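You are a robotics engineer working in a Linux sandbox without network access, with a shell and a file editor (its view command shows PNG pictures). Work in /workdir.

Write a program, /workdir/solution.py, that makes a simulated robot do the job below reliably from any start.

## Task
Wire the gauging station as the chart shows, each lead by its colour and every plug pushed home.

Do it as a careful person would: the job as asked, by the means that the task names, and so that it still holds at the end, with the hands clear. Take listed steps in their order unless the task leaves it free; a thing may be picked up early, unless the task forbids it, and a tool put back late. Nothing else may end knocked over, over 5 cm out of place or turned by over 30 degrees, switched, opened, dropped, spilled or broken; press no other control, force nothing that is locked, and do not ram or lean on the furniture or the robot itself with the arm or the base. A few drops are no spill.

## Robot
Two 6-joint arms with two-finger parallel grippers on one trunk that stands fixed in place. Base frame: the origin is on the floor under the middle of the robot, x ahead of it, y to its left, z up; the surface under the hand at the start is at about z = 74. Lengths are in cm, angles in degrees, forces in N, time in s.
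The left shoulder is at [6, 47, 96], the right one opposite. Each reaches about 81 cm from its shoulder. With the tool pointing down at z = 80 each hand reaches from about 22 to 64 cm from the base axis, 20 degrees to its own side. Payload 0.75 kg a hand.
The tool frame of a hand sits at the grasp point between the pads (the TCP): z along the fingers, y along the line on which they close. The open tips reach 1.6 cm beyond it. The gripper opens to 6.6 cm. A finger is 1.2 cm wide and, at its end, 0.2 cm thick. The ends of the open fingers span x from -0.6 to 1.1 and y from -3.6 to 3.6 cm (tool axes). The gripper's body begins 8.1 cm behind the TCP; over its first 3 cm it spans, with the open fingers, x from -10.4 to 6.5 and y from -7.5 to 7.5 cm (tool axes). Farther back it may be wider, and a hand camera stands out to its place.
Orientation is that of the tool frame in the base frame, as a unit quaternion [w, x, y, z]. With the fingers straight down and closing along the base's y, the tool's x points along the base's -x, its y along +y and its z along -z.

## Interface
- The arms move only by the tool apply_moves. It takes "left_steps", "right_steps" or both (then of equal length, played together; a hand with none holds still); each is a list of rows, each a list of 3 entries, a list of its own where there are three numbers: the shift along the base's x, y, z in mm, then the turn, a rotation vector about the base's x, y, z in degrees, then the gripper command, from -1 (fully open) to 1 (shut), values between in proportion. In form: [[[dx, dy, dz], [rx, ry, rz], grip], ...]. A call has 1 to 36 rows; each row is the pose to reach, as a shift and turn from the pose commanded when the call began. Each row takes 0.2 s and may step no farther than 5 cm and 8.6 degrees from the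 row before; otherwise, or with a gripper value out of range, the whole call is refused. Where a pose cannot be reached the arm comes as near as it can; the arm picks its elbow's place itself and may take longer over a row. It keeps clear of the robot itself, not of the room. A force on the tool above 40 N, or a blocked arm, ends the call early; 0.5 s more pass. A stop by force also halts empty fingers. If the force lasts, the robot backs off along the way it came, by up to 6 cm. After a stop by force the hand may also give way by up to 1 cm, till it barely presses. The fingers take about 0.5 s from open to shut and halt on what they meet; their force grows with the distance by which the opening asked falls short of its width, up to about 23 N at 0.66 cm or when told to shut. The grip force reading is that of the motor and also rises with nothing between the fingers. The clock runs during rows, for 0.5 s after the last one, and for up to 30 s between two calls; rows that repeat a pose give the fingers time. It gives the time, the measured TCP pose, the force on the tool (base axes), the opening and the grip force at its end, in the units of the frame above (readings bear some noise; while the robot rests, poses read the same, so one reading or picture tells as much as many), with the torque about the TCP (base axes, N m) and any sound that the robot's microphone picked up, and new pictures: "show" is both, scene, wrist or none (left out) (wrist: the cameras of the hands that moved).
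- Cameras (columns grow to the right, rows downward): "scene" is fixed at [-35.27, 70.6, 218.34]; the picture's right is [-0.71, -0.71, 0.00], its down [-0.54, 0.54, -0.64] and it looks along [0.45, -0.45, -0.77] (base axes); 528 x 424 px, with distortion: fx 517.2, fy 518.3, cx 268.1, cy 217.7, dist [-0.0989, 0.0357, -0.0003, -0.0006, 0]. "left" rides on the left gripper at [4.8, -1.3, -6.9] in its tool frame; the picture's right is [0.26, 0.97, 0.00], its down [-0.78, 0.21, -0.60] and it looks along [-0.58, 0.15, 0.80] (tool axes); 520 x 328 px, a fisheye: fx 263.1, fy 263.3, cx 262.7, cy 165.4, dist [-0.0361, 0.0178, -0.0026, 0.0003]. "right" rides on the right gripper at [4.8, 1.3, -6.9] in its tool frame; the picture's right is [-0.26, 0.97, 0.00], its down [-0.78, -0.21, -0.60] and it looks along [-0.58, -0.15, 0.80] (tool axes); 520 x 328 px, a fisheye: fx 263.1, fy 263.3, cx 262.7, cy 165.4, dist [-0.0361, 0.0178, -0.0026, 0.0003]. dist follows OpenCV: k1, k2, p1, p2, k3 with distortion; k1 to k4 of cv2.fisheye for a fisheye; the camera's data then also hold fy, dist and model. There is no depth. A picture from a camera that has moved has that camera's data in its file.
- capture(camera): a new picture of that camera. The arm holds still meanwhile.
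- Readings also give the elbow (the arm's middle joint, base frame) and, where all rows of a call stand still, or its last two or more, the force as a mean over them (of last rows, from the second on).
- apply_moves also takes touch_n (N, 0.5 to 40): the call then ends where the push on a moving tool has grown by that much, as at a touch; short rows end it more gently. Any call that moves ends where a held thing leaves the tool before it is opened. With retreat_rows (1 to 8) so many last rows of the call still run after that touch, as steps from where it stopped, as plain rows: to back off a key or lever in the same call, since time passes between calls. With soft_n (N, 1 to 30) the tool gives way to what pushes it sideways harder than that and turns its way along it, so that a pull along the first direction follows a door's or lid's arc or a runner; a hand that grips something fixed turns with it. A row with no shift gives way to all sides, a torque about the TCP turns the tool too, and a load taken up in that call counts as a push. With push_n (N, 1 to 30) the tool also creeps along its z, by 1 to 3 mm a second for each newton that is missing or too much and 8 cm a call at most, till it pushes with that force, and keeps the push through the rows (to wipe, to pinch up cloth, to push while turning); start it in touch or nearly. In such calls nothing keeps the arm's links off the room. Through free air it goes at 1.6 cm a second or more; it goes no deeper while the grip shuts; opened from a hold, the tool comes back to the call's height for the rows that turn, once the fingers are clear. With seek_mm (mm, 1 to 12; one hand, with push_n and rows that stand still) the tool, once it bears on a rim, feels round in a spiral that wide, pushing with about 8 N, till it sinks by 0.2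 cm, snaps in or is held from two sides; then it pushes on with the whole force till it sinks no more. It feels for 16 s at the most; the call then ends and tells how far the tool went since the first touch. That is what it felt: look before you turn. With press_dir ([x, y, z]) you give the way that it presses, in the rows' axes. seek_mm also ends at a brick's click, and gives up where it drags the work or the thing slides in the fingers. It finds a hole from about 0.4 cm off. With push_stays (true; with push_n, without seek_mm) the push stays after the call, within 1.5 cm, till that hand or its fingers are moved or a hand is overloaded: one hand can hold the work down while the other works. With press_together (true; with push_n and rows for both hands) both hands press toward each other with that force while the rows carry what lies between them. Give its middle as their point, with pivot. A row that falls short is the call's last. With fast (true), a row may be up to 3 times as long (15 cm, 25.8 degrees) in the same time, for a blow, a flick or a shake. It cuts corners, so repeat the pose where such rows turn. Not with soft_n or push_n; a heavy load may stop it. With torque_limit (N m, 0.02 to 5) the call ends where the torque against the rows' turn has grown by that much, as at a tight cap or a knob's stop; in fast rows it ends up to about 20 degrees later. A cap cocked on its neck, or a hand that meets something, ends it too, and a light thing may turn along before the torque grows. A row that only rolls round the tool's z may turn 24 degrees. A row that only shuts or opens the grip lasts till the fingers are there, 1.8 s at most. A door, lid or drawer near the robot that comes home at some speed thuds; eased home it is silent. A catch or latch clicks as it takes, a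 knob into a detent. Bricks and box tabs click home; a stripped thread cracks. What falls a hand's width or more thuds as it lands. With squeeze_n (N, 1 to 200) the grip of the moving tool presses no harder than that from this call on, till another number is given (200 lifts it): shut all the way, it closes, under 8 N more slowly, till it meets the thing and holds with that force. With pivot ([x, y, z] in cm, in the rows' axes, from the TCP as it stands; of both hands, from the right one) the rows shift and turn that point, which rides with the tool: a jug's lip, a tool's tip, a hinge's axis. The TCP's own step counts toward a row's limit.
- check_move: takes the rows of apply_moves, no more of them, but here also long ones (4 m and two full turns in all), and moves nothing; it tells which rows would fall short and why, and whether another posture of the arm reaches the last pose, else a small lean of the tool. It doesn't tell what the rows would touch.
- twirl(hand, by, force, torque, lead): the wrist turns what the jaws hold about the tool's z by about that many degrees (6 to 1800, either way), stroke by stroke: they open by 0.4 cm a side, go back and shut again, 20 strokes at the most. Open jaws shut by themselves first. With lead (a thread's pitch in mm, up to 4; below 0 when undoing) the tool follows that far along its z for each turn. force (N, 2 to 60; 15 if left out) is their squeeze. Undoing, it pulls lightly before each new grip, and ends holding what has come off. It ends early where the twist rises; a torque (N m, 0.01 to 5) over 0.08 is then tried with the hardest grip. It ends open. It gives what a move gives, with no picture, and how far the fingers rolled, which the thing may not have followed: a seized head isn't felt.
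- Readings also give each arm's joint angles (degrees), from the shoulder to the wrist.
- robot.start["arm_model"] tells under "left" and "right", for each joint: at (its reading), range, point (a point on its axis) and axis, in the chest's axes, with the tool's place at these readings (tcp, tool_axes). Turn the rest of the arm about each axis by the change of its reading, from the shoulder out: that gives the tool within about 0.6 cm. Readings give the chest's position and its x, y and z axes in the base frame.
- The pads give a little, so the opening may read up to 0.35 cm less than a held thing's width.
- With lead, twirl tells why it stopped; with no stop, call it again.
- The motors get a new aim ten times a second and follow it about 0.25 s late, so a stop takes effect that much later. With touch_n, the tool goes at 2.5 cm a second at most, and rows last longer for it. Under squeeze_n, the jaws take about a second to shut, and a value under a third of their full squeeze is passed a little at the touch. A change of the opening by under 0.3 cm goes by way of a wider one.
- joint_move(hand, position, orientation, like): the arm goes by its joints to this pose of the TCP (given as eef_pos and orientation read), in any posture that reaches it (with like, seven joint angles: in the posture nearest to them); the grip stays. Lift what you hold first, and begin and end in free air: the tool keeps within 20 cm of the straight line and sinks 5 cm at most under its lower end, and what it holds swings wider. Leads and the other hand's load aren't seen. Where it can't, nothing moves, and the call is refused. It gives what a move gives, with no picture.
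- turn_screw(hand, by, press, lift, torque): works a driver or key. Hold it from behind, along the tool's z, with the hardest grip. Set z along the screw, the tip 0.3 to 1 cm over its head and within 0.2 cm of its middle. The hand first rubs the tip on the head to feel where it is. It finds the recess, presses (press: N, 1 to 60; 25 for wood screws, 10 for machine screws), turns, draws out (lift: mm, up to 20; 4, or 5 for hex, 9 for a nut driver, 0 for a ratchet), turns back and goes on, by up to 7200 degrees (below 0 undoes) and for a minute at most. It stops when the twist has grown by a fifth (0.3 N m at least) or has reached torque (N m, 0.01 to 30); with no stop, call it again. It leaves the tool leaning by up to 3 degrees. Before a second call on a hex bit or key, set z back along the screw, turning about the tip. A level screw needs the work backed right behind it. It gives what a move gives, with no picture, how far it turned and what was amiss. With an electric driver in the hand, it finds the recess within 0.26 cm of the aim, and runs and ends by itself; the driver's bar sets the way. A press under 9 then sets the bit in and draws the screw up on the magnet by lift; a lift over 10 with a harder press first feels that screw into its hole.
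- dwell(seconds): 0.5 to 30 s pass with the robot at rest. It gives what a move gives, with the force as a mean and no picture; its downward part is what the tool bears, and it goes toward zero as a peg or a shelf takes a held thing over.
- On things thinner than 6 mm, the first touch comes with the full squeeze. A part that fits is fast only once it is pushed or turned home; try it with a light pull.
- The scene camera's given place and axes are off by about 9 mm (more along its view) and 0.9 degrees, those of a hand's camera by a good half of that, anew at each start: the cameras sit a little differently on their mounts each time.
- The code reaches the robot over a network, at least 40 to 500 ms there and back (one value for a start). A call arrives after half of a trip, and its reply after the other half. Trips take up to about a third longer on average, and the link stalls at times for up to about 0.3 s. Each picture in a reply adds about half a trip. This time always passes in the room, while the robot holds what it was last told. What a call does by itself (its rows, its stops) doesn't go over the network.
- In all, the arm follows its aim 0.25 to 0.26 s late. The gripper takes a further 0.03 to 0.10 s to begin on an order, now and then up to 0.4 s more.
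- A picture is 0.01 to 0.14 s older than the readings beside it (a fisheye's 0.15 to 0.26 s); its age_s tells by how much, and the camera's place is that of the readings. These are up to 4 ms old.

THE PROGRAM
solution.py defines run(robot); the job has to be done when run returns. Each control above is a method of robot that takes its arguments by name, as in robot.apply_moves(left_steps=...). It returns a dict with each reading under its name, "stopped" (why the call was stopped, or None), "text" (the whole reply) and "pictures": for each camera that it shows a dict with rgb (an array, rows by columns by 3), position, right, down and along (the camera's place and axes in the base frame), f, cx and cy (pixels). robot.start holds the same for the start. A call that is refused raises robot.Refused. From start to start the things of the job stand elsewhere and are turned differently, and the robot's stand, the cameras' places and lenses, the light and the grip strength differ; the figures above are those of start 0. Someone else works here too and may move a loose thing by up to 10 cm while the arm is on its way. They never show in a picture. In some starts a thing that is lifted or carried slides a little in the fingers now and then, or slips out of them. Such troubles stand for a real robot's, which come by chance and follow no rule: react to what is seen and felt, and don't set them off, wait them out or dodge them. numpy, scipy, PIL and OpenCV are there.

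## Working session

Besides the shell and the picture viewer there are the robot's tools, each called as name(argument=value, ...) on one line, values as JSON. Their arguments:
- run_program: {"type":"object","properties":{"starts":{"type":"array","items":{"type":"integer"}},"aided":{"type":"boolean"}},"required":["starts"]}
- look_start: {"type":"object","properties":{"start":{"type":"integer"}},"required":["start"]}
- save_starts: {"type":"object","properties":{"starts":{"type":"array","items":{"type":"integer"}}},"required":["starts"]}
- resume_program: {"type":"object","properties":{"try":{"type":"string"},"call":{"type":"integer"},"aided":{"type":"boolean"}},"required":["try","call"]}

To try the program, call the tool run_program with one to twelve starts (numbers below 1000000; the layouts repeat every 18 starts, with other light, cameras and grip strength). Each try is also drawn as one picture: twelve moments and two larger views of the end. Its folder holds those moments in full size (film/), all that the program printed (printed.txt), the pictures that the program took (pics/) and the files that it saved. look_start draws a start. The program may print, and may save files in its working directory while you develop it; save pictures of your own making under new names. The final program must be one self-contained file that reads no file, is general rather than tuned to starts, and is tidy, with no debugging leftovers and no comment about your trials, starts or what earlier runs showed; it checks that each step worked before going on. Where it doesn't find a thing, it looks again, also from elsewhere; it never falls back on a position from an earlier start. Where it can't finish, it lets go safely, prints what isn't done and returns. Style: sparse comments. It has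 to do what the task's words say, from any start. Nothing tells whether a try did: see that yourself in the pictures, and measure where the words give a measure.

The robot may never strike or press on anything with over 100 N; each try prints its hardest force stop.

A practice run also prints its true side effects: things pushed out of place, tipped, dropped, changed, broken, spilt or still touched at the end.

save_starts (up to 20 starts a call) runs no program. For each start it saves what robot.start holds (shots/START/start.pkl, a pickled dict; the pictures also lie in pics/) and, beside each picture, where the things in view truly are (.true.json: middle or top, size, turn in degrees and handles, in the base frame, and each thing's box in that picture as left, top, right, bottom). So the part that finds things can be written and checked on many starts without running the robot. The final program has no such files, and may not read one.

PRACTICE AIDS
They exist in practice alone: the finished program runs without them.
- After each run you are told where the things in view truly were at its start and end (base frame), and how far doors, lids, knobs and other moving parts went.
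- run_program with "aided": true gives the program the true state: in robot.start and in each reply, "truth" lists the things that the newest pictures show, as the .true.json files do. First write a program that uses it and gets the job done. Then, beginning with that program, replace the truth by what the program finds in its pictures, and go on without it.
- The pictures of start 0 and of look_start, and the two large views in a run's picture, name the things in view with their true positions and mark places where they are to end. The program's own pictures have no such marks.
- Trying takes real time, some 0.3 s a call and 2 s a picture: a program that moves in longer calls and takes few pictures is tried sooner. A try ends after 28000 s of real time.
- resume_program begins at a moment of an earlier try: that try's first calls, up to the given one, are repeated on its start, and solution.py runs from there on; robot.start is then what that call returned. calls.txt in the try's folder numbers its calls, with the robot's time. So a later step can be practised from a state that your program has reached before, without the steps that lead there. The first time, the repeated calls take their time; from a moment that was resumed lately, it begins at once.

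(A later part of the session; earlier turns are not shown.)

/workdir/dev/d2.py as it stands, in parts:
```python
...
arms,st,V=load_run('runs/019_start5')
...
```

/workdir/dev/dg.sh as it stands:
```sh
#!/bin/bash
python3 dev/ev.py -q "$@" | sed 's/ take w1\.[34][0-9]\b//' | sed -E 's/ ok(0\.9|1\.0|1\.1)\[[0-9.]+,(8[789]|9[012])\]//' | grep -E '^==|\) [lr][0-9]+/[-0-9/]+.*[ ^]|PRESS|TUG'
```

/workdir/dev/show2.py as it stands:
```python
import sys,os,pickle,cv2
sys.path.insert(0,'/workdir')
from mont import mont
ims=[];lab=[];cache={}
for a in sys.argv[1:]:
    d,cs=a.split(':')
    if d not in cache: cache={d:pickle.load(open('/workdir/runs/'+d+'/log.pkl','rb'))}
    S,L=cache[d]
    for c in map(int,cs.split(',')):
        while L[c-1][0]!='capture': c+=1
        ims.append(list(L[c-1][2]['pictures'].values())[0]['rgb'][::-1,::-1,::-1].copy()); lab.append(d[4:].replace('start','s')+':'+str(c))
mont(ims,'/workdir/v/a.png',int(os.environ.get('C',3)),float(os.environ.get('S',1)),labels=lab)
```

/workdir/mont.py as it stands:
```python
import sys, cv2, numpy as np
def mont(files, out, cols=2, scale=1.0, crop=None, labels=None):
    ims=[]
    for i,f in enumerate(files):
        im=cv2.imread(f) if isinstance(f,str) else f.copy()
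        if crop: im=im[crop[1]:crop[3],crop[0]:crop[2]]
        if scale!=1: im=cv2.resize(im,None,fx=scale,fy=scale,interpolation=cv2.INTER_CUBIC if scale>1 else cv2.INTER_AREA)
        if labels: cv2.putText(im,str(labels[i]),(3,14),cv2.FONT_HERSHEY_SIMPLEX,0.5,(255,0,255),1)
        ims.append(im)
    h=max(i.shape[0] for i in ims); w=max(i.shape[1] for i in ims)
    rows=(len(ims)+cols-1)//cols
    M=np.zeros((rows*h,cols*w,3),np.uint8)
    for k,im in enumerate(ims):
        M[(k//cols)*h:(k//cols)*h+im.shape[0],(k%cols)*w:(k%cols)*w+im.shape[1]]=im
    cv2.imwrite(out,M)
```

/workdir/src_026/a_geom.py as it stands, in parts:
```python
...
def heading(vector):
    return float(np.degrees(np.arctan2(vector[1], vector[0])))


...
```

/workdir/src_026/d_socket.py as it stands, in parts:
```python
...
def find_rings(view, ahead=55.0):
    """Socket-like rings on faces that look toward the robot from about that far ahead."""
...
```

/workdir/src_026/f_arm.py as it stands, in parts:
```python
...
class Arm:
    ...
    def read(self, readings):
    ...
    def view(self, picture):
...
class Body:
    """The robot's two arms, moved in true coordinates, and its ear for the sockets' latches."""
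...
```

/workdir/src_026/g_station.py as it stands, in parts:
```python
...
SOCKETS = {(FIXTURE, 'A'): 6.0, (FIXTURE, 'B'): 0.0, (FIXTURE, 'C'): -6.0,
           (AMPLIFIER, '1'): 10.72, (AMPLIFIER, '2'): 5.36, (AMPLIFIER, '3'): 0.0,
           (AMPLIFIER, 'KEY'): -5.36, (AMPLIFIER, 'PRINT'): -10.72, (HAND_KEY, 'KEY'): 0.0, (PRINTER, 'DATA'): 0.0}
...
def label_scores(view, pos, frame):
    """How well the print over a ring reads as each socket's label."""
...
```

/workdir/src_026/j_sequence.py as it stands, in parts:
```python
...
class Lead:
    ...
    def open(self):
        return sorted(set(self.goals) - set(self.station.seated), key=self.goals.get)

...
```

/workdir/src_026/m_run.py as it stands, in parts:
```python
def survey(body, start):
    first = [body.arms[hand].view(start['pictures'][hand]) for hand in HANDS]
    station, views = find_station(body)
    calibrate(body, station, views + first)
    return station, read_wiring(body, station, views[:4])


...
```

run_program(starts=[1805,72008,3612,9014,96,97,101,107,121,127,135,141], aided=true)

```text
start 1805: the program ran to its end; ended at 612 s after 332 calls; force stops 0; side effects: none; picture: runs/027_start1805/film.png
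truly, at the start (base frame, cm): red lead middle [36.5, -7.3, 74.3]; red plug middle [32.1, 14.8, 74.7], turned -66.0 degrees; red plug middle [40.9, -29.3, 74.7], turned 121.0 degrees; yellow lead middle [41.7, 3.0, 74.3]; yellow plug middle [41.5, 25.4, 74.7], turned -143.0 degrees; yellow plug middle [42.0, -19.5, 74.7], turned 51.0 degrees; blue lead middle [23.4, -0.3, 74.3]; blue plug middle [24.6, 16.1, 74.7], turned 98.0 degrees; blue plug middle [22.2, -16.8, 74.7], turned -76.0 degrees; green lead middle [31.8, -9.6, 74.3]; green plug middle [30.2, 6.9, 74.7], turned 110.0 degrees; green plug middle [33.4, -25.9, 74.7], turned -55.0 degrees; white lead middle [39.7, -15.8, 74.3]; white plug middle [36.1, 4.4, 74.7], turned -122.0 degrees; white plug middle [43.2, -35.9, 74.7], turned 81.0 degrees; wiring chart middle [74.5, -7.9, 92.3], turned -84.0 degrees
truly, at the end (base frame, cm): red lead middle [36.3, 13.2, 75.8]; red plug middle [45.1, 28.5, 78.0], turned -90.0 degrees; red plug middle [45.1, -1.6, 78.0], turned 96.0 degrees; yellow lead middle [36.3, 7.2, 75.7]; yellow plug middle [45.1, 22.5, 78.0], turned -90.0 degrees; yellow plug middle [45.1, -7.0, 78.0], turned 112.0 degrees; blue lead middle [36.5, 9.8, 76.7]; blue plug middle [45.1, 16.5, 78.0], turned -93.0 degrees; blue plug middle [45.1, 3.8, 78.0], turned -114.0 degrees; green lead middle [37.2, -21.3, 76.5]; green plug middle [45.1, -12.4, 78.0], turned -84.0 degrees; green plug middle [45.1, -29.5, 78.0], turned 91.0 degrees; white lead middle [36.2, -30.5, 76.2]; white plug middle [45.1, -17.8, 78.0], turned 90.0 degrees; white plug middle [45.1, -42.5, 78.0], turned 90.0 degrees

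start 72008: the program ran to its end; ended at 664 s after 331 calls; force stops 0; side effects: none; picture: runs/027_start72008/film.png
truly, at the start (base frame, cm): red lead middle [40.8, -2.4, 74.3]; red plug middle [40.2, 20.0, 74.7], turned -74.0 degrees; red plug middle [41.4, -24.9, 74.7], turned 56.0 degrees; yellow lead middle [53.1, -1.7, 74.3]; yellow plug middle [52.9, 20.8, 74.7], turned -98.0 degrees; yellow plug middle [53.4, -24.1, 74.7], turned 81.0 degrees; blue lead middle [36.5, -3.5, 74.3]; blue plug middle [37.7, 12.9, 74.7], turned 98.0 degrees; blue plug middle [35.4, -19.9, 74.7], turned -76.0 degrees; green lead middle [49.5, -22.6, 74.3]; green plug middle [44.7, -6.8, 74.7], turned -73.0 degrees; green plug middle [54.3, -38.4, 74.7], turned 107.0 degrees; white lead middle [51.6, -7.8, 74.5]; white plug middle [55.3, 12.4, 74.8], turned 78.0 degrees; white plug middle [49.0, -28.2, 74.8], turned -97.0 degrees
truly, at the end (base frame, cm): red lead middle [46.3, 13.2, 75.9]; red plug middle [55.1, 28.5, 78.0], turned -90.0 degrees; red plug middle [55.1, -1.7, 78.0], turned -88.0 degrees; yellow lead middle [46.2, 7.7, 75.8]; yellow plug middle [55.1, 22.5, 78.0], turned -100.0 degrees; yellow plug middle [55.1, -7.0, 78.0], turned -91.0 degrees; blue lead middle [46.5, 9.7, 76.7]; blue plug middle [55.1, 16.5, 78.0], turned -120.0 degrees; blue plug middle [55.1, 3.8, 78.0], turned 90.0 degrees; green lead middle [47.2, -21.1, 76.4]; green plug middle [55.1, -12.4, 78.0], turned 93.0 degrees; green plug middle [55.1, -29.5, 78.0], turned 89.0 degrees; white lead middle [46.4, -29.2, 76.1]; white plug middle [55.1, -17.8, 78.0], turned -90.0 degrees; white plug middle [55.1, -42.5, 78.0], turned 91.0 degrees

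start 3612: the program ran to its end; ended at 660 s after 329 calls; force stops 0; side effects: none; picture: runs/027_start3612/film.png
truly, at the start (base frame, cm): red lead middle [48.7, -5.9, 74.3]; red plug middle [49.3, 16.6, 74.7], turned -77.0 degrees; red plug middle [48.2, -28.3, 74.7], turned 53.0 degrees; yellow lead middle [41.6, 9.1, 74.3]; yellow plug middle [37.3, 31.1, 74.7], turned -125.0 degrees; yellow plug middle [45.9, -13.0, 74.7], turned 72.0 degrees; blue lead middle [29.3, -1.6, 74.3]; blue plug middle [29.0, 14.9, 74.7], turned 104.0 degrees; blue plug middle [29.6, -18.1, 74.7], turned -71.0 degrees; green lead middle [33.3, -21.3, 74.3]; green plug middle [34.5, -4.8, 74.7], turned 100.0 degrees; green plug middle [32.1, -37.7, 74.7], turned -65.0 degrees; white lead middle [39.3, -10.2, 74.3]; white plug middle [38.0, 10.2, 74.7], turned -106.0 degrees; white plug middle [39.0, -30.7, 74.7], turned 76.0 degrees; wiring chart middle [76.8, -0.9, 92.3], turned -100.0 degrees
truly, at the end (base frame, cm): red lead middle [41.5, 12.8, 75.9]; red plug middle [50.1, 28.5, 78.0], turned -90.0 degrees; red plug middle [50.1, -1.6, 78.0], turned 91.0 degrees; yellow lead middle [41.3, 8.0, 75.7]; yellow plug middle [50.1, 22.5, 78.0], turned -90.0 degrees; yellow plug middle [50.1, -7.0, 78.0], turned -86.0 degrees; blue lead middle [41.5, 9.7, 76.7]; blue plug middle [50.1, 16.5, 78.0], turned -95.0 degrees; blue plug middle [50.1, 3.8, 78.0], turned 91.0 degrees; green lead middle [42.1, -21.4, 76.8]; green plug middle [50.1, -12.4, 78.0], turned 105.0 degrees; green plug middle [50.1, -29.5, 78.0], turned 91.0 degrees; white lead middle [41.3, -30.5, 76.0]; white plug middle [50.1, -17.8, 78.0], turned 97.0 degrees; white plug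 middle [50.1, -42.5, 78.0], turned 89.0 degrees

start 9014: the program ran to its end; ended at 781 s after 407 calls; force stops 0; side effects: none; picture: runs/027_start9014/film.png
truly, at the start (base frame, cm): red lead middle [41.8, -5.2, 74.3]; red plug middle [43.1, 16.2, 74.7], turned 0.0 degrees; red plug middle [38.1, -26.8, 74.7], turned 120.0 degrees; yellow lead middle [38.7, 3.9, 74.4]; yellow plug middle [38.8, 26.3, 74.7], turned 37.0 degrees; yellow plug middle [42.0, -18.1, 74.8], turned -69.0 degrees; blue lead middle [22.9, 3.7, 74.3]; blue plug middle [23.5, 20.2, 74.7], turned 101.0 degrees; blue plug middle [22.3, -12.7, 74.7], turned -74.0 degrees; green lead middle [29.4, -13.0, 74.3]; green plug middle [30.3, 3.5, 74.7], turned 101.0 degrees; green plug middle [28.5, -29.4, 74.7], turned -63.0 degrees; white lead middle [43.6, -16.5, 74.4]; white plug middle [41.3, 3.7, 74.8], turned 105.0 degrees; white plug middle [44.4, -36.9, 74.7], turned -22.0 degrees; wiring chart middle [73.2, -10.9, 92.3], turned -80.0 degrees
truly, at the end (base frame, cm): red lead middle [36.5, 12.6, 75.8]; red plug middle [45.0, 28.5, 78.0], turned -140.0 degrees; red plug middle [45.1, -1.6, 78.0], turned -91.0 degrees; yellow lead middle [36.1, 8.6, 75.7]; yellow plug middle [45.1, 22.5, 78.0], turned -95.0 degrees; yellow plug middle [45.1, -6.9, 78.0], turned 100.0 degrees; blue lead middle [36.5, 9.7, 76.7]; blue plug middle [45.1, 16.5, 78.0], turned -65.0 degrees; blue plug middle [45.1, 3.8, 78.0], turned 90.0 degrees; green lead middle [37.1, -21.3, 76.9]; green plug middle [45.1, -12.4, 78.0], turned 67.0 degrees; green plug middle [45.1, -29.5, 78.0], turned 89.0 degrees; white lead middle [36.3, -30.4, 75.9]; white plug middle [45.1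, -17.8, 78.0], turned 103.0 degrees; white plug middle [45.1, -42.5, 78.0], turned 90.0 degrees

start 96: the program ran to its end; ended at 655 s after 345 calls; force stops 0; side effects: none; picture: runs/027_start96/film.png
truly, at the start (base frame, cm): red lead middle [32.8, -8.8, 74.3]; red plug middle [37.9, 12.9, 74.7], turned 27.0 degrees; red plug middle [28.4, -30.6, 74.7], turned -31.0 degrees; yellow lead middle [42.7, 7.4, 74.3]; yellow plug middle [39.7, 29.6, 74.7], turned 133.0 degrees; yellow plug middle [45.9, -14.9, 74.7], turned -61.0 degrees; blue lead middle [33.4, -3.9, 74.5]; blue plug middle [33.6, 12.5, 74.7], turned -71.0 degrees; blue plug middle [35.8, -20.2, 74.7], turned -66.0 degrees; green lead middle [39.4, -24.1, 74.3]; green plug middle [35.7, -8.0, 74.7], turned -123.0 degrees; green plug middle [44.5, -39.7, 74.7], turned 101.0 degrees; white lead middle [40.7, -6.3, 74.3]; white plug middle [43.9, 13.9, 74.7], turned -122.0 degrees; white plug middle [38.4, -26.7, 74.7], turned 20.0 degrees
truly, at the end (base frame, cm): red lead middle [42.1, 13.4, 76.0]; red plug middle [50.1, 28.5, 78.0], turned -91.0 degrees; red plug middle [50.1, -1.7, 78.0], turned -87.0 degrees; yellow lead middle [41.0, 7.5, 76.1]; yellow plug middle [50.1, 22.5, 78.0], turned -90.0 degrees; yellow plug middle [50.1, -7.0, 78.0], turned -120.0 degrees; blue lead middle [42.0, 11.4, 76.1]; blue plug middle [50.1, 16.5, 78.0], turned -93.0 degrees; blue plug middle [50.1, 3.8, 78.0], turned 91.0 degrees; green lead middle [42.3, -21.4, 76.4]; green plug middle [50.1, -12.4, 78.0], turned -114.0 degrees; green plug middle [50.1, -29.5, 78.0], turned 90.0 degrees; white lead middle [41.1, -30.0, 76.1]; white plug middle [50.1, -17.8, 78.0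], turned 107.0 degrees; white plug middle [50.1, -42.5, 78.0], turned 94.0 degrees

start 97: the program ran to its end; ended at 764 s after 383 calls; force stops 0; side effects: none; picture: runs/027_start97/film.png
truly, at the start (base frame, cm): red lead middle [35.8, -2.6, 74.3]; red plug middle [33.4, 19.7, 74.7], turned -84.0 degrees; red plug middle [38.5, -24.9, 74.7], turned -68.0 degrees; yellow lead middle [45.4, -13.2, 74.3]; yellow plug middle [45.6, 9.3, 74.7], turned -144.0 degrees; yellow plug middle [45.2, -35.6, 74.7], turned 49.0 degrees; blue lead middle [32.9, -3.3, 74.3]; blue plug middle [35.6, 13.0, 74.7], turned 87.0 degrees; blue plug middle [30.6, -19.6, 74.7], turned 79.0 degrees; green lead middle [36.2, -18.1, 74.5]; green plug middle [36.4, -1.7, 75.0], turned -1.0 degrees; green plug middle [37.9, -34.5, 74.7], turned 21.0 degrees; white lead middle [42.5, -19.8, 74.3]; white plug middle [43.4, 0.6, 74.7], turned -170.0 degrees; white plug middle [41.5, -40.3, 74.7], turned 40.0 degrees
truly, at the end (base frame, cm): red lead middle [42.9, 4.5, 76.1]; red plug middle [50.1, 18.5, 78.0], turned -96.0 degrees; red plug middle [50.1, -11.6, 78.0], turned 94.0 degrees; yellow lead middle [41.2, -2.1, 75.6]; yellow plug middle [50.1, 12.5, 78.0], turned -100.0 degrees; yellow plug middle [50.0, -17.0, 77.9], turned 168.0 degrees; blue lead middle [44.1, -2.3, 76.5]; blue plug middle [50.1, 6.5, 78.0], turned 94.0 degrees; blue plug middle [50.1, -6.2, 78.0], turned -89.0 degrees; green lead middle [42.1, -31.3, 76.8]; green plug middle [50.1, -22.4, 78.0], turned 94.0 degrees; green plug middle [50.1, -39.5, 78.0], turned 89.0 degrees; white lead middle [41.3, -40.3, 75.8]; white plug middle [50.1, -27.8, 77.9], turned 102.0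 degrees; white plug middle [50.1, -52.5, 78.0], turned -87.0 degrees

start 101: the program ran to its end; ended at 41 s after 24 calls; force stops 0; side effects: none; picture: runs/027_start101/film.png
truly, at the start (base frame, cm): red lead middle [43.4, -10.3, 74.4]; red plug middle [37.8, 11.5, 74.7], turned 96.0 degrees; red plug middle [46.3, -32.3, 74.7], turned -71.0 degrees; yellow lead middle [36.4, -3.7, 74.3]; yellow plug middle [36.3, 18.8, 74.7], turned -122.0 degrees; yellow plug middle [36.6, -26.1, 74.7], turned 73.0 degrees; blue lead middle [30.8, -7.9, 74.3]; blue plug middle [32.3, 8.5, 74.7], turned 97.0 degrees; blue plug middle [29.2, -24.3, 74.7], turned -77.0 degrees; green lead middle [40.2, -27.3, 74.3]; green plug middle [34.7, -11.7, 74.7], turned -40.0 degrees; green plug middle [45.6, -42.9, 74.7], turned 113.0 degrees; white lead middle [44.5, -20.3, 74.4]; white plug middle [47.4, -0.4, 74.7], turned 74.0 degrees; white plug middle [37.8, -39.5, 74.8], turned -110.0 degrees
truly, at the end (base frame, cm): red lead middle [43.4, -10.3, 74.4]; red plug middle [37.8, 11.5, 74.7], turned 96.0 degrees; red plug middle [46.3, -32.3, 74.7], turned -71.0 degrees; yellow lead middle [36.4, -3.7, 74.3]; yellow plug middle [36.3, 18.8, 74.7], turned -122.0 degrees; yellow plug middle [36.6, -26.1, 74.7], turned 73.0 degrees; blue lead middle [30.8, -7.9, 74.3]; blue plug middle [32.3, 8.5, 74.7], turned 97.0 degrees; blue plug middle [29.2, -24.3, 74.7], turned -77.0 degrees; green lead middle [40.2, -27.3, 74.3]; green plug middle [34.7, -11.7, 74.7], turned -40.0 degrees; green plug middle [45.6, -42.9, 74.7], turned 113.0 degrees; white lead middle [44.5, -20.3, 74.4]; white plug middle [47.4, -0.4, 74.7], turned 74.0 degrees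; white plug middle [37.8, -39.5, 74.8], turned -110.0 degrees
Not done, no lead is plugged in: the chart could not be read

start 107: the program ran to its end; ended at 30 s after 18 calls; force stops 0; side effects: none; picture: runs/027_start107/film.png
truly, at the start (base frame, cm): red lead middle [33.8, 8.0, 74.3]; red plug middle [33.0, 30.4, 74.7], turned -93.0 degrees; red plug middle [38.4, -13.8, 74.7], turned 110.0 degrees; yellow lead middle [41.1, 0.4, 74.4]; yellow plug middle [40.8, 22.9, 74.7], turned 177.0 degrees; yellow plug middle [41.4, -22.0, 74.8], turned -88.0 degrees; blue lead middle [24.8, 0.7, 74.3]; blue plug middle [24.1, 17.2, 74.7], turned 105.0 degrees; blue plug middle [25.5, -15.7, 74.7], turned -69.0 degrees; green lead middle [30.3, -7.0, 74.3]; green plug middle [29.3, 9.5, 74.7], turned 123.0 degrees; green plug middle [32.1, -23.3, 74.7], turned -71.0 degrees; white lead middle [40.2, -19.4, 74.3]; white plug middle [43.1, 0.8, 74.7], turned -167.0 degrees; white plug middle [37.3, -39.7, 74.7], turned 76.0 degrees
truly, at the end (base frame, cm): red lead middle [33.8, 8.0, 74.3]; red plug middle [33.0, 30.4, 74.7], turned -93.0 degrees; red plug middle [38.4, -13.8, 74.7], turned 110.0 degrees; yellow lead middle [41.1, 0.4, 74.4]; yellow plug middle [40.8, 22.9, 74.7], turned 177.0 degrees; yellow plug middle [41.4, -22.0, 74.8], turned -88.0 degrees; blue lead middle [24.8, 0.7, 74.3]; blue plug middle [24.1, 17.2, 74.7], turned 105.0 degrees; blue plug middle [25.5, -15.7, 74.7], turned -69.0 degrees; green lead middle [30.3, -7.0, 74.3]; green plug middle [29.3, 9.5, 74.7], turned 123.0 degrees; green plug middle [32.1, -23.3, 74.7], turned -71.0 degrees; white lead middle [40.2, -19.4, 74.3]; white plug middle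 [43.1, 0.8, 74.7], turned -167.0 degrees; white plug middle [37.3, -39.7, 74.7], turned 76.0 degrees
Not done, no lead is plugged in: the boxes were not found

start 121: the program ran to its end; ended at 664 s after 352 calls; force stops 1, the hardest at 40 N; side effects: none; picture: runs/027_start121/film.png
truly, at the start (base frame, cm): red lead middle [43.3, 8.5, 74.3]; red plug middle [44.0, 31.0, 74.7], turned -83.0 degrees; red plug middle [42.7, -13.9, 74.7], turned 97.0 degrees; yellow lead middle [52.2, 4.7, 74.3]; yellow plug middle [51.4, 27.2, 74.7], turned -102.0 degrees; yellow plug middle [53.7, -17.7, 74.7], turned 86.0 degrees; blue lead middle [33.8, -4.2, 74.3]; blue plug middle [33.8, 12.3, 74.7], turned 103.0 degrees; blue plug middle [33.8, -20.6, 74.7], turned -72.0 degrees; green lead middle [49.5, -18.2, 74.4]; green plug middle [43.8, -2.9, 74.8], turned 118.0 degrees; green plug middle [52.2, -34.4, 74.7], turned 142.0 degrees; white lead middle [46.1, -12.5, 74.3]; white plug middle [46.1, 8.0, 74.7], turned -110.0 degrees; white plug middle [46.0, -33.0, 74.7], turned -38.0 degrees
truly, at the end (base frame, cm): red lead middle [46.2, 13.4, 75.9]; red plug middle [55.1, 28.5, 78.0], turned -89.0 degrees; red plug middle [55.0, -1.5, 78.0], turned 89.0 degrees; yellow lead middle [46.1, 7.4, 75.8]; yellow plug middle [55.1, 22.5, 78.0], turned -91.0 degrees; yellow plug middle [55.1, -7.0, 78.0], turned -90.0 degrees; blue lead middle [46.5, 9.7, 76.7]; blue plug middle [55.1, 16.5, 78.0], turned -90.0 degrees; blue plug middle [55.1, 3.8, 78.0], turned 91.0 degrees; green lead middle [47.2, -21.3, 76.4]; green plug middle [55.1, -12.4, 78.0], turned 105.0 degrees; green plug middle [55.1, -29.5, 78.0], turned 90.0 degrees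; white lead middle [46.1, -30.2, 76.1]; white plug middle [55.1, -17.8, 78.0], turned 90.0 degrees; white plug middle [55.1, -42.5, 78.0], turned 92.0 degrees

start 127: the program ran to its end; ended at 879 s after 457 calls; force stops 2, the hardest at 219 N; side effects: none; picture: runs/027_start127/film.png
truly, at the start (base frame, cm): red lead middle [47.6, -5.8, 74.3]; red plug middle [48.6, 16.6, 74.7], turned -84.0 degrees; red plug middle [46.7, -28.3, 74.7], turned 89.0 degrees; yellow lead middle [43.6, 8.0, 74.3]; yellow plug middle [41.6, 30.4, 74.7], turned -94.0 degrees; yellow plug middle [44.6, -14.5, 74.7], turned 88.0 degrees; blue lead middle [36.0, -5.4, 74.5]; blue plug middle [31.5, 10.4, 74.7], turned -9.0 degrees; blue plug middle [39.9, -21.5, 74.8], turned -80.0 degrees; green lead middle [36.8, -16.1, 74.3]; green plug middle [36.4, 0.2, 74.7], turned 115.0 degrees; green plug middle [35.7, -32.5, 74.7], turned 68.0 degrees; white lead middle [42.5, -18.7, 74.3]; white plug middle [47.1, 1.3, 74.7], turned -145.0 degrees; white plug middle [38.2, -38.7, 74.7], turned 67.0 degrees
truly, at the end (base frame, cm): red lead middle [42.4, 13.2, 75.6]; red plug middle [50.1, 28.5, 78.0], turned -93.0 degrees; red plug middle [50.1, -1.5, 78.0], turned -93.0 degrees; yellow lead middle [41.0, 7.5, 76.1]; yellow plug middle [50.1, 22.5, 78.0], turned -91.0 degrees; yellow plug middle [50.1, -7.0, 78.0], turned -89.0 degrees; blue lead middle [41.8, 9.5, 76.1]; blue plug middle [50.1, 16.5, 78.0], turned -99.0 degrees; blue plug middle [50.1, 3.8, 78.0], turned 98.0 degrees; green lead middle [42.2, -21.1, 76.5]; green plug middle [50.1, -12.4, 78.0], turned -108.0 degrees; green plug middle [50.1, -29.5, 78.0], turned 91.0 degrees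; white lead middle [41.1, -30.5, 76.5]; white plug middle [50.1, -17.8, 78.0], turned -49.0 degrees; white plug middle [50.1, -42.5, 78.0], turned 90.0 degrees

start 135: the program ran to its end; ended at 660 s after 336 calls; force stops 0; side effects: none; picture: runs/027_start135/film.png
truly, at the start (base frame, cm): red lead middle [42.8, -13.2, 74.3]; red plug middle [42.3, 9.3, 74.7], turned -82.0 degrees; red plug middle [43.3, -35.6, 74.7], turned 58.0 degrees; yellow lead middle [49.6, -0.7, 74.3]; yellow plug middle [50.2, 21.8, 74.7], turned -109.0 degrees; yellow plug middle [48.4, -23.2, 74.7], turned 78.0 degrees; blue lead middle [34.0, -10.8, 74.3]; blue plug middle [35.6, 5.6, 74.7], turned 56.0 degrees; blue plug middle [32.7, -27.2, 74.7], turned -82.0 degrees; green lead middle [35.5, -17.4, 74.4]; green plug middle [33.7, -1.0, 74.8], turned 96.0 degrees; green plug middle [37.3, -33.7, 74.7], turned -30.0 degrees; white lead middle [47.3, -33.5, 74.3]; white plug middle [51.7, -13.5, 74.7], turned -115.0 degrees; white plug middle [42.9, -53.5, 74.7], turned 75.0 degrees
truly, at the end (base frame, cm): red lead middle [46.2, 3.4, 75.9]; red plug middle [55.1, 18.5, 78.0], turned -105.0 degrees; red plug middle [55.1, -11.6, 78.0], turned -94.0 degrees; yellow lead middle [46.1, -2.6, 75.8]; yellow plug middle [55.1, 12.5, 78.0], turned 93.0 degrees; yellow plug middle [55.1, -17.0, 78.0], turned -95.0 degrees; blue lead middle [46.5, -0.1, 76.7]; blue plug middle [55.1, 6.5, 78.0], turned 89.0 degrees; blue plug middle [55.1, -6.2, 78.0], turned -92.0 degrees; green lead middle [47.1, -31.4, 76.9]; green plug middle [55.1, -22.4, 78.0], turned 90.0 degrees; green plug middle [55.1, -39.5, 78.0], turned 88.0 degrees; white lead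 middle [46.2, -40.5, 75.9]; white plug middle [55.1, -27.8, 78.0], turned 90.0 degrees; white plug middle [55.1, -52.5, 78.0], turned -89.0 degrees

start 141: the program ran to its end; ended at 670 s after 348 calls; force stops 0; side effects: none; picture: runs/027_start141/film.png
truly, at the start (base frame, cm): red lead middle [40.0, -1.6, 74.3]; red plug middle [42.3, 20.6, 74.7], turned 65.0 degrees; red plug middle [37.0, -23.8, 74.7], turned -77.0 degrees; yellow lead middle [42.0, -5.7, 74.4]; yellow plug middle [35.4, 15.7, 74.8], turned 109.0 degrees; yellow plug middle [46.7, -27.6, 74.7], turned -40.0 degrees; blue lead middle [38.0, 10.2, 74.4]; blue plug middle [36.9, 26.6, 74.7], turned 6.0 degrees; blue plug middle [40.0, -6.1, 75.0], turned 6.0 degrees; green lead middle [34.8, -17.6, 74.3]; green plug middle [33.8, -1.1, 74.7], turned 112.0 degrees; green plug middle [35.8, -34.0, 74.7], turned -54.0 degrees; white lead middle [44.7, -12.5, 74.4]; white plug middle [48.4, 7.5, 74.7], turned 48.0 degrees; white plug middle [41.1, -32.5, 74.7], turned -124.0 degrees
truly, at the end (base frame, cm): red lead middle [41.1, 13.2, 76.1]; red plug middle [50.1, 28.5, 78.0], turned -90.0 degrees; red plug middle [50.1, -1.5, 78.0], turned 89.0 degrees; yellow lead middle [41.2, 8.1, 75.7]; yellow plug middle [50.1, 22.5, 78.0], turned -92.0 degrees; yellow plug middle [50.1, -7.0, 78.0], turned -90.0 degrees; blue lead middle [41.7, 9.5, 76.1]; blue plug middle [50.1, 16.5, 78.0], turned -154.0 degrees; blue plug middle [50.1, 3.8, 78.0], turned 96.0 degrees; green lead middle [42.2, -21.3, 76.8]; green plug middle [50.1, -12.4, 78.0], turned -100.0 degrees; green plug middle [50.1, -29.5, 78.0], turned 90.0 degrees; white lead middle [41.4, -30.8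, 75.9]; white plug middle [50.1, -17.8, 78.0], turned 93.0 degrees; white plug middle [50.1, -42.4, 78.0], turned 87.0 degrees
```

```bash
cd /workdir; dev/dg.sh runs/027_start*; cat runs/027_start*/printed.txt | tail
```

```text
== runs/027_start101 24 calls t None cpu 15.51 steps 0
== runs/027_start107 18 calls t None cpu 5.38 steps 0
== runs/027_start121 352 calls t 663.50 cpu 26.31 steps 11
18 gKEY (13,4,114) r28/-7 x(-0.4,4.5)
44 gKEY (9,-21,-62) r24/0 h(1.2,-0.2,0) HELDFAIL NOSEAT ASIDE DOWN
108 y3 (8,1,-50) r24/21 h(-0.1,-0.4,-1)
155 wPRI (13,-3,48) r24/14 h(-0.2,0.3,9)
271 PRESS r:True,w1.40[55.1,92] !
== runs/027_start127 457 calls t 878.70 cpu 32.51 steps 14
73 bC (20,17,102) l24/7 o1
100 b1 (14,1,-62) l28/-7 h(0.6,0.5,5) HELDFAIL NOSEAT ASIDE DOWN
118 b1 (8,8,-21) l28/0 h(-0.1,0.3,10) HELDFAIL NOSEAT ASIDE DOWN
136 b1 (9,8,-27) l28/7 take w1.56 POP ! ! F18 MISS0.5 POP h(0.6,0.0,-3)
169 PRESS r:False,w1.06[47.0,90]
196 r2 (5,-2,-114) r26/-14/160 h(0.5,0.1,-1) ASIDE DOWN
211 r2 (9,5,-141) l20/21 x(0.7,2.6)
== runs/027_start135 336 calls t 659.60 cpu 23.81 steps 10
== runs/027_start141 348 calls t 670.30 cpu 28.61 steps 11
18 wDAT (10,-25,-83) r24/0 ok0.9[50.0,86]
88 b1 (12,3,-58) l24/0 x(-0.7,3.4)
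205 yB (20,20,143) l12/0/180 ASIDE DOWN
== runs/027_start1805 332 calls t 612.00 cpu 23.57 steps 10
== runs/027_start3612 329 calls t 659.90 cpu 23.47 steps 10
== runs/027_start72008 331 calls t 663.60 cpu 24.07 steps 10
43 wPRI (5,-9,61) r20/-21 h(0.9,-0.0,-0)
184 r2 (18,-0,-82) r24/14 ok1.0[55.0,93]
== runs/027_start9014 407 calls t 781.30 cpu 34.82 steps 13
46 wPRI (10,-8,71) r24/7 o1
72 rA (3,23,107) l12/28/180 ASIDE DOWN o1
91 rA (9,20,118) l20/0 h(-0.1,-0.0,-8)
117 r2 (12,3,-94) l28/0 h(1.4,-0.3,-17) NOSEAT ASIDE DOWN
134 r2 (9,4,-24) r28/7 h(-0.1,0.0,9) o1
160 yB (19,20,135) l12/-14/180 ASIDE DOWN o1
204 y3 (6,-2,-74) r24/14 o1
255 gKEY (20,-2,86) r24/7 o1
== runs/027_start96 345 calls t 655.20 cpu 23.79 steps 10
18 wDAT (13,-20,-93) r24/0 h(0.7,0.7,-4)
41 wPRI (7,-9,35) r20/-14 o1
67 gKEY (16,-1,98) r28/7 x(0.7,4.0)
93 gKEY (12,-22,-36) r28/0 x(-3.2,-1.6) o1
170 bC (15,19,115) l20/14 h(0.2,-0.5,-2)
219 yB (11,30,90) l28/0 x(-6.4,1.3) h(0.6,-0.1,-2)
== runs/027_start97 383 calls t 763.50 cpu 29.48 steps 14
41 y3 (8,-1,-72) r24/0 h(0.7,1.3,-1) MISS0.3[49.6,94] ok1.0[50.0,93]
143 TUG green(13,-0) tugged [ 15. -12.] [ 14. -11.] r 5 0 w 0.31
154 TUG green(14,1) tugged [ 14. -12.] [ 14. -12.] r 5 0 w 0.24
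165 TUG green(14,0) tugged [ 14. -16.] [ 14. -16.] r 20 0 w 0.24
176 TUG green(14,0) tugged [ 15. -12.] [ 14. -12.] r 5 0 w 0.24
302 PRESS w:True,w1.39[50.1,92] y:True,w1.39[50.0,93]
Not done, no lead is plugged in: the chart could not be read
Not done, no lead is plugged in: the boxes were not found
```

```bash
cd /workdir && S=0.75 C=4 python3 dev/show2.py 027_start107:2,3,5,6,8,9 027_start101:2,3,14,15,17,18 && awk '$1>=136 && $1<=172' runs/027_start127/events.txt | cut -c1-190
```

```text
136  overview 0 y2.7 g2.7 b2.6 w1.8 y2.8 g2.7 w2.1
136 STEP blue 1 [ 8.81  8.3  74.72] -27 m2.6 left 28 7 0 try 2 detour [0. 0.]
138  hover [-0.19  0.41  0.11] 1 0.83 2.44
140  land ok [-0.14 -0.15  0.13] cross None
143  take ok w 1.56 tip 0.30
144  held ok [-0.16  0.09  0.12] [-1.  5. -0.] 0.73
145 heard pop
146  held ok [ 0.09  0.05 -0.06] [-0. -0.  0.] 0.71
148  held ok [ 0.04  0.01 -0.02] [-0. -0.  0.] 0.75
148  ring [ 0.01  0.06 -0.08] roll -6
153  front [-0.24  0.22  0.09]
154 STOP stopped in row 8 (left hand): the force on the tool passed its limit at 219 N (the readings are from after the
154 heard snap
154  enter ok [ 0.24  0.33 -0.37] [0. 0.]
155  push 6 [ 0.38  0.28 -0.35] ([50.0, 3.9, 77.9], 92)
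156  push 12 [ 0.5  0.2 -0.3] ([50.1, 3.8, 78.0], 90)
157 STOP stopped in row 7 (left hand): the force on the tool passed its limit at 40 N (the readings are from after the 
157  push 18 [ 0.49  0.18 -0.3 ] ([50.1, 3.8, 78.0], 90)
157  pushed FAILED [ 0.49  0.18 -0.3 ] ([50.1, 3.8, 78.0], 90)
158 heard pop
159  held ok [ 0.57 -0.11  0.03] [-0. -3. -0.] 0.70
159  ring [ 0.11  0.12 -0.14] roll -6
164  front [-0.29  0.37  0.17]
165  enter ok [ 0.25  0.08 -0.03] [0.15 0.15]
166  push 6 [ 0.64  0.07 -0.06] ([49.8, 3.8, 78.1], 87)
167 heard snap
167  push 12 [ 0.98  0.02 -0.19] ([50.1, 3.8, 78.0], 90)
167  pushed ok [ 0.98  0.02 -0.19] ([50.1, 3.8, 78.0], 90)
169 PRESS
```

View /workdir/v/a.png

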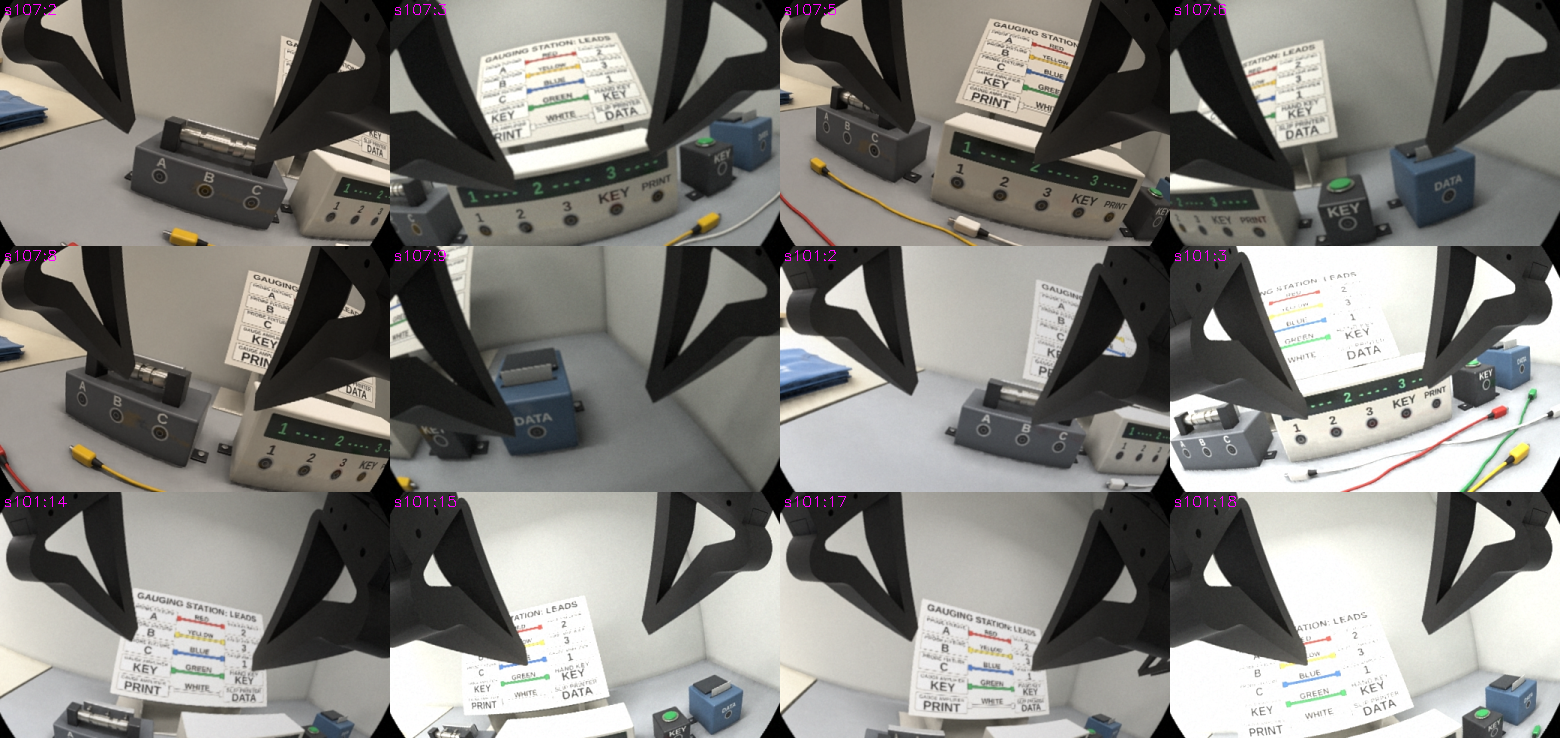

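```bash
cd /workdir && cat src/d_socket.py && ls dev shots | tr '\n' ' ' && cat > dev/rp.py <<'EOF'
"""replay helpers"""
import sys,pickle,glob,numpy as np
np.set_printoptions(precision=2,suppress=True,linewidth=200)
src='\n\n'.join(open(f).read() for f in sorted(glob.glob('/workdir/src/*.py')))
exec(src,globals())
class Out(Exception): pass
class Replay:
    Refused=KeyError
    def __init__(s,d,n=40):
        import os
        p=f'/workdir/runs/{d}/head.pkl'
        if not os.path.exists(p):
            S,L=pickle.load(open(f'/workdir/runs/{d}/log.pkl','rb')); pickle.dump((S,L[:n]),open(p,'wb'))
        s.start,s.L=pickle.load(open(p,'rb')); s.k=0
    def __getattr__(s,name):
        def call(**kw):
            if s.k>=len(s.L) or s.L[s.k][0]!=name: raise Out(s.k)
            s.k+=1; return s.L[s.k-1][2]
        return call
def logged_views(d,upto):
    R=Replay(d); body=Body(R); V=[]
    for k,(n,kw,r) in enumerate(R.L[:upto]):
        if n=='apply_moves':
            for a in body.arms.values(): a.read(r)
        else: v=body.arms[kw['camera']].view(r['pictures'][kw['camera']]); v.call=k+1; V.append(v)
    return body,V
EOF
cat > dev/s1.py <<'EOF'
exec(open('/workdir/dev/rp.py').read())
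body,V=logged_views(sys.argv[1],18)
for v in V:
    out=[]
    for pos,sc in find_rings(v):
        s=label_scores(v,pos,np.eye(3)); o=np.argsort(-s)
        out.append(f'({pos[0]:.0f},{pos[1]:.0f}) r{sc:.2f} {list(SOCKETS)[o[0]][0][:2]}{list(SOCKETS)[o[0]][1]} {s[o[0]]:.2f}/{s[o[1]]:.2f}')
    print(v.call,v.hand,' | '.join(out))
EOF
OMP_NUM_THREADS=1 python3 dev/s1.py 027_start107
```

```text
# Sockets. A socket's frame sits on the face of its box, with x into the hole.

DISC, RIM = 0.8, 1.0


def face_points(pos, frame, across, up):
    """Points of a face as an upright picture seen from the front."""
    return pos - np.asarray(across)[None, :, None] * frame[:, 1] + np.asarray(up)[::-1, None, None] * frame[:, 2]


def ring_likeness(view, places, frame, scale=1.0):
    """How much brighter than its dark disc the rim is, in most directions."""
    spokes = circle(0, scale, 16) @ frame.T

    def at(radius):
        points = places[:, None] + radius * spokes
        return np.log(view.sample(view.grey, points) + 8), view.sample(view.free, points) > 0.99

    (rim, rim_seen), (disc, disc_seen) = at((DISC + RIM) / 2), at(0.75 * DISC)
    seen = rim_seen & disc_seen
    contrast = np.clip(rim - disc, -0.3, 0.45) * seen
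    return contrast.sum(1) / np.maximum(seen.sum(1), 9) / 0.45


def fit_ring(view, pos, frame, spread, reaches=(3, 2, 1.5)):
    """Refines a socket's place on the edge between disc and rim; returns it and the share that fits."""
    model = circle(0, DISC, 48)
    prior = (pos, frame, np.r_[spread, 1e-4, 1e-4, 1e-4])
    for reach in reaches:
        pixels = view.project(pos + model @ frame.T)
        along = unit(np.roll(pixels, -1, 0) - np.roll(pixels, 1, 0))
        normals = along[:, ::-1] * [1, -1]
        normals *= np.sign((normals * (pixels - pixels.mean(0))).sum(1))[:, None]
        offsets = np.linspace(-reach - 0.5, reach + 0.5, int(4 * reach) + 3)
        line = pixels[:, None] + normals[:, None] * offsets[:, None]
        inner, outer = (pick(view.smooth, line + s * normals[:, None]).mean(axis=2) for s in (-0.7, 0.7))
        gaps, found = edge_offsets(outer - inner, offsets, np.exp(-0.5 * (offsets / reach) ** 2) / (inner + 30))
        weights = ramp(found / (inner.min(axis=1) + 10), 0.05, 0.25) * (pick(view.free, pixels) > 0.99)
        pos, _, misses = pose_step(view, pos, frame, model, normals, gaps, 4 * weights, prior)
    return pos, float(((np.abs(misses) < 0.6) * ramp(weights, 0.1, 0.5)).mean())


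def find_rings(view, ahead=55.0):
    """Socket-like rings on faces that look toward the robot from about that far ahead."""
    step = 0.12
    across, up = np.arange(-45, 45, step), np.arange(-7, 7, step)
    plane = face_points(np.array([ahead, view.pos[1], BENCH + 4]), np.eye(3), across, up)
    front = np.log(view.sample(view.grey, plane) + 8)
    free = cv2.erode(view.sample(view.free, plane), np.ones((13, 13), np.uint8)) > 0.99
    radii = np.hypot(*np.meshgrid(*[np.arange(-11, 12) * step] * 2))
    scales = (0.72, 0.82, 0.92, 1.03, 1.15, 1.3)
    scores = []
    for scale in scales:
        rim = np.exp(-0.5 * ((radii / scale - (DISC + RIM) / 2) / 0.06) ** 2)
        disc = radii / scale < DISC - 0.12
        scores.append(cv2.filter2D(front, -1, (rim / rim.sum() - disc / disc.sum()).astype(np.float32)))
    rings = []
    for spot in map(tuple, peaks(np.max(scores, axis=0) * free, 8, 0.2)[:60]):
        scale = scales[np.argmax([s[spot] for s in scores])]
        pos = view.pos + (plane[spot] - view.pos) / scale
        if ring_likeness(view, pos[None], np.eye(3))[0] > 0.4:
            pos, score = fit_ring(view, pos, np.eye(3), (3, 3, 3), (2, 1.5, 1.5))
            if score > 0.7:
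                rings.append((pos, score))
    return rings


dev: a1.py a10.py a11.py a12.py a13.py a14.py a15.py a16.py a17.py a18.py a19.py a2.py a20.py a21.py a22.py a23.py a24.py a25.py a26.py a3.py a4.py a5.py a6.py a7.py a8.py a9.py b1.py b2.py b3.py b4.py b5.py b6.py b7.py b8.py b9.py base0.py c1.py c10.py c2.py c3.py c4.py c5.py c6.py c7.py c8.py c9.py cal4.py cam0.py chart.npy d1.py d2.py d3.py d4.py d5.py d6.py d7.py d8.py dg.sh e1.py e2.py e3.py e4.py e5.py e6.py ev.py exp1.py exp10.py exp11.py exp12.py exp2.py exp3.py exp4.py exp5.py exp6.py exp7.py exp8.py exp9.py face.npy finger.npy finger2.npy free.pkl hook0.py hook1.py hook2.py hook3.py kin0.py layouts.pkl lib.py obs.pkl res.sh show.py show2.py tiles.pkl white.pkl  shots: 0 1 10 11 12 13 14 15 16 17 2 3 4 5 6 7 8 9 2 left (48,23) r1.00 PRB 0.82/0.66 | (48,29) r1.00 PRA 0.81/0.47 | (48,17) r1.00 PRC 0.88/0.60 | (51,57) r0.74 GAPRINT 0.25/0.24 | (70,10) r0.88 GA2 0.26/0.24 | (47,5) r1.00 GA1 0.77/0.63
3 right (46,-9) r1.00 GA3 0.86/0.70 | (46,-14) r1.00 GAKEY 0.83/0.39 | (46,-4) r1.00 GA2 0.90/0.62 | (61,-21) r0.71 HAKEY 0.28/0.26 | (47,2) r1.00 GA1 0.83/0.62 | (67,-69) r0.70 GAPRINT 0.35/0.16 | (65,-9) r0.79 SLDATA 0.25/0.23 | (64,-27) r0.88 SLDATA 0.28/0.21
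5 left (49,18) r1.00 PRC 0.85/0.62 | (48,5) r1.00 GA1 0.76/0.61 | (50,25) r1.00 PRB 0.79/0.63 | (48,-6) r1.00 GA3 0.86/0.65 | (48,-1) r1.00 GA2 0.90/0.63 | (47,-11) r1.00 GAKEY 0.83/0.40 | (47,-17) r1.00 GAPRINT 0.86/0.20 | (51,32) r1.00 PRA 0.74/0.46 | (72,35) r0.85 GA2 0.26/0.21 | (68,-13) r0.93 GA2 0.35/0.29 | (66,-2) r0.75 SLDATA 0.28/0.19 | (67,-31) r0.78 SLDATA 0.26/0.23 | (65,-31) r0.72 SLDATA 0.27/0.25
6 right (47,-31) r1.00 HAKEY 0.80/0.43 | (75,-28) r0.83 GAPRINT 0.24/0.17 | (48,-14) r1.00 GAKEY 0.83/0.39 | (47,-20) r1.00 GAPRINT 0.77/0.19
8 left (48,17) r1.00 PRC 0.87/0.60 | (49,30) r1.00 PRA 0.81/0.48 | (68,23) r0.88 GA2 0.24/0.20 | (49,23) r1.00 PRB 0.82/0.68 | (47,-6) r1.00 GA3 0.81/0.63 | (47,-1) r1.00 GA2 0.85/0.65 | (47,4) r1.00 GA1 0.77/0.61 | (65,-24) r0.93 GA2 0.35/0.25
9 right (56,-49) r0.75 PRC 0.34/0.34 | (49,-28) r1.00 PRA 0.00/0.00
11 left (74,1) r0.77 PRB 0.44/0.37 | (48,23) r1.00 PRB 0.81/0.69 | (48,29) r1.00 PRA 0.83/0.48 | (48,17) r1.00 PRC 0.87/0.60 | (69,-3) r0.86 GA2 0.26/0.22 | (75,22) r0.71 PRA 0.49/0.41
12 right (46,-20) r1.00 GAPRINT 0.86/0.19 | (73,-46) r0.87 GAPRINT 0.24/0.16 | (47,-15) r1.00 GAKEY 0.88/0.42 | (47,-9) r1.00 GA3 0.85/0.69 | (47,-4) r1.00 GA2 0.83/0.60 | (64,-15) r0.90 SLDATA 0.25/0.20
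14 left (49,23) r1.00 PRB 0.79/0.65 | (46,-6) r1.00 GA3 0.80/0.61 | (49,29) r1.00 PRA 0.81/0.51 | (49,17) r1.00 PRC 0.87/0.57 | (46,-0) r1.00 GA2 0.82/0.64 | (47,5) r1.00 GA1 0.77/0.61 | (77,14) r0.91 GA2 0.28/0.23 | (54,-14) r0.79 GAPRINT 0.23/0.16
15 right (45,-20) r1.00 GAPRINT 0.87/0.23 | (47,2) r1.00 GA1 0.75/0.59 | (48,-34) r1.00 PRA 0.00/0.00 | (46,-15) r1.00 GAKEY 0.87/0.36 | (46,-9) r1.00 PRA -0.00/0.00 | (46,-4) r1.00 PRA 0.00/0.00 | (68,-22) r0.87 SLDATA 0.27/0.23
17 left (47,-12) r1.00 GAKEY 0.88/0.39 | (47,-17) r1.00 GAPRINT 0.80/0.21 | (47,4) r1.00 GA1 0.83/0.63 | (47,-6) r1.00 GA3 0.85/0.62 | (49,18) r1.00 PRC 0.82/0.57 | (47,-1) r1.00 GA2 0.90/0.64 | (50,25) r1.00 PRB 0.77/0.63 | (77,37) r0.85 PRA -0.00/0.00 | (50,32) r1.00 PRA 0.72/0.42 | (71,-11) r0.93 PRA -0.00/0.00 | (72,-30) r0.95 SLDATA 0.26/0.23
18 right (47,-19) r0.79 PRA 0.00/0.00 | (47,-13) r1.00 PRA 0.00/0.00
```

```bash
cd /workdir && cat > dev/s2.py <<'EOF'
exec(open('/workdir/dev/rp.py').read())
R=Replay(sys.argv[1]); body=Body(R)
fc=find_chart; rc=read_chart; RD=[]
def find_chart(v,st):
    r=fc(v,st); print(R.k,v.hand,'chart',r[0],round(heading(r[1][:,0])),round(r[2],2)); return r
TRUE=[0,4,1,5,2,3,6,8,7,9]
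def read_chart(v,p,f):
    r=rc(v,p,f); RD.append(r); print('   true',r[0][range(10),TRUE],'rows',np.diag(r[1])); return r
try: print(survey(body,R.start)[1])
except (Unfinished,Out) as e: print(e)
A=np.array([r[0] for r in RD]); print((np.nansum(A,0)/np.maximum(np.isfinite(A).sum(0),1))[:,TRUE])
print(np.nanmean([r[1] for r in RD],0))
EOF
OMP_NUM_THREADS=1 python3 dev/s2.py 027_start101
```

```text
12 left chart [80.68 12.26 98.68] 0 0.23
12 right chart [73.18 -2.13 95.91] 1 0.61
   true [ nan 0.68  nan 0.66  nan 0.68  nan 0.66  nan 0.51] rows [0.52 0.06 0.01 0.71 0.6 ]
12 left chart [72.57 -2.54 95.91] 3 0.77
   true [0.8   nan 0.79  nan 0.84  nan 0.84  nan 0.74  nan] rows [0.8  0.58 0.2  0.8  0.6 ]
12 right chart [ 50.7  -41.27  87.25] -12 0.12
15 left chart [73.18 -2.53 95.91] 1 0.73
   true [0.8  0.77  nan  nan  nan  nan 0.79  nan 0.83 0.61] rows [0.98 0.66 0.36 0.67 0.6 ]
15 right chart [75.03 -2.07 99.95] 1 0.59
   true [ nan 0.21  nan 0.58  nan 0.66 0.34 0.3  0.35 0.2 ] rows [ 0.    0.     nan  0.   -0.94]
18 left chart [73.18 -2.53 95.91] 1 0.75
   true [0.82  nan 0.78  nan 0.85  nan 0.79 0.76 0.84 0.6 ] rows [0.98 0.64 0.29 0.68 0.6 ]
18 right chart [74.9  -1.73 99.95] 0 0.57
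   true [ nan 0.21  nan 0.56 0.58 0.63 0.35 0.31 0.29 0.21] rows [ 0.    0.    0.    0.   -1.11]
21 left chart [73.18 -2.53 95.91] 1 0.73
   true [0.8  0.75  nan 0.7   nan 0.77 0.76 0.72 0.79 0.61] rows [0.94 0.55 0.24 0.56 0.6 ]
21 right chart [75.95 -2.14 99.75] 0 0.48
24 left chart [73.18 -2.53 95.91] 1 0.74
   true [0.82 0.81 0.79  nan 0.84  nan 0.79  nan 0.86  nan] rows [0.98 0.77 0.41 0.8  0.6 ]
24 right chart [73.73 -1.74 95.56] 1 0.4
the chart could not be read
[[0.81 0.39 0.59 0.44 0.42 0.44 0.27 0.22 0.23 0.33]
 [0.36 0.57 0.38 0.47 0.34 0.4  0.31 0.27 0.22 0.23]
 [0.55 0.4  0.79 0.54 0.66 0.46 0.34 0.28 0.27 0.26]
 [0.44 0.65 0.44 0.62 0.43 0.58 0.29 0.21 0.24 0.26]
 [0.49 0.43 0.67 0.5  0.78 0.42 0.35 0.29 0.26 0.26]
 [0.43 0.56 0.49 0.65 0.46 0.68 0.34 0.28 0.27 0.31]
 [0.38 0.42 0.51 0.44 0.48 0.4  0.67 0.55 0.32 0.29]
 [0.34 0.37 0.44 0.39 0.36 0.48 0.56 0.55 0.25 0.27]
 [0.28 0.36 0.36 0.37 0.31 0.36 0.46 0.33 0.67 0.28]
 [0.37 0.27 0.33 0.29 0.32 0.31 0.48 0.46 0.32 0.45]]
[[ 0.65  0.    0.    0.   -0.7 ]
 [ 0.25  0.41  0.    0.   -0.71]
 [ 0.    0.08  0.22  0.    0.01]
 [ 0.    0.    0.1   0.53 -0.66]
 [ 0.    0.    0.    0.2   0.19]]
```

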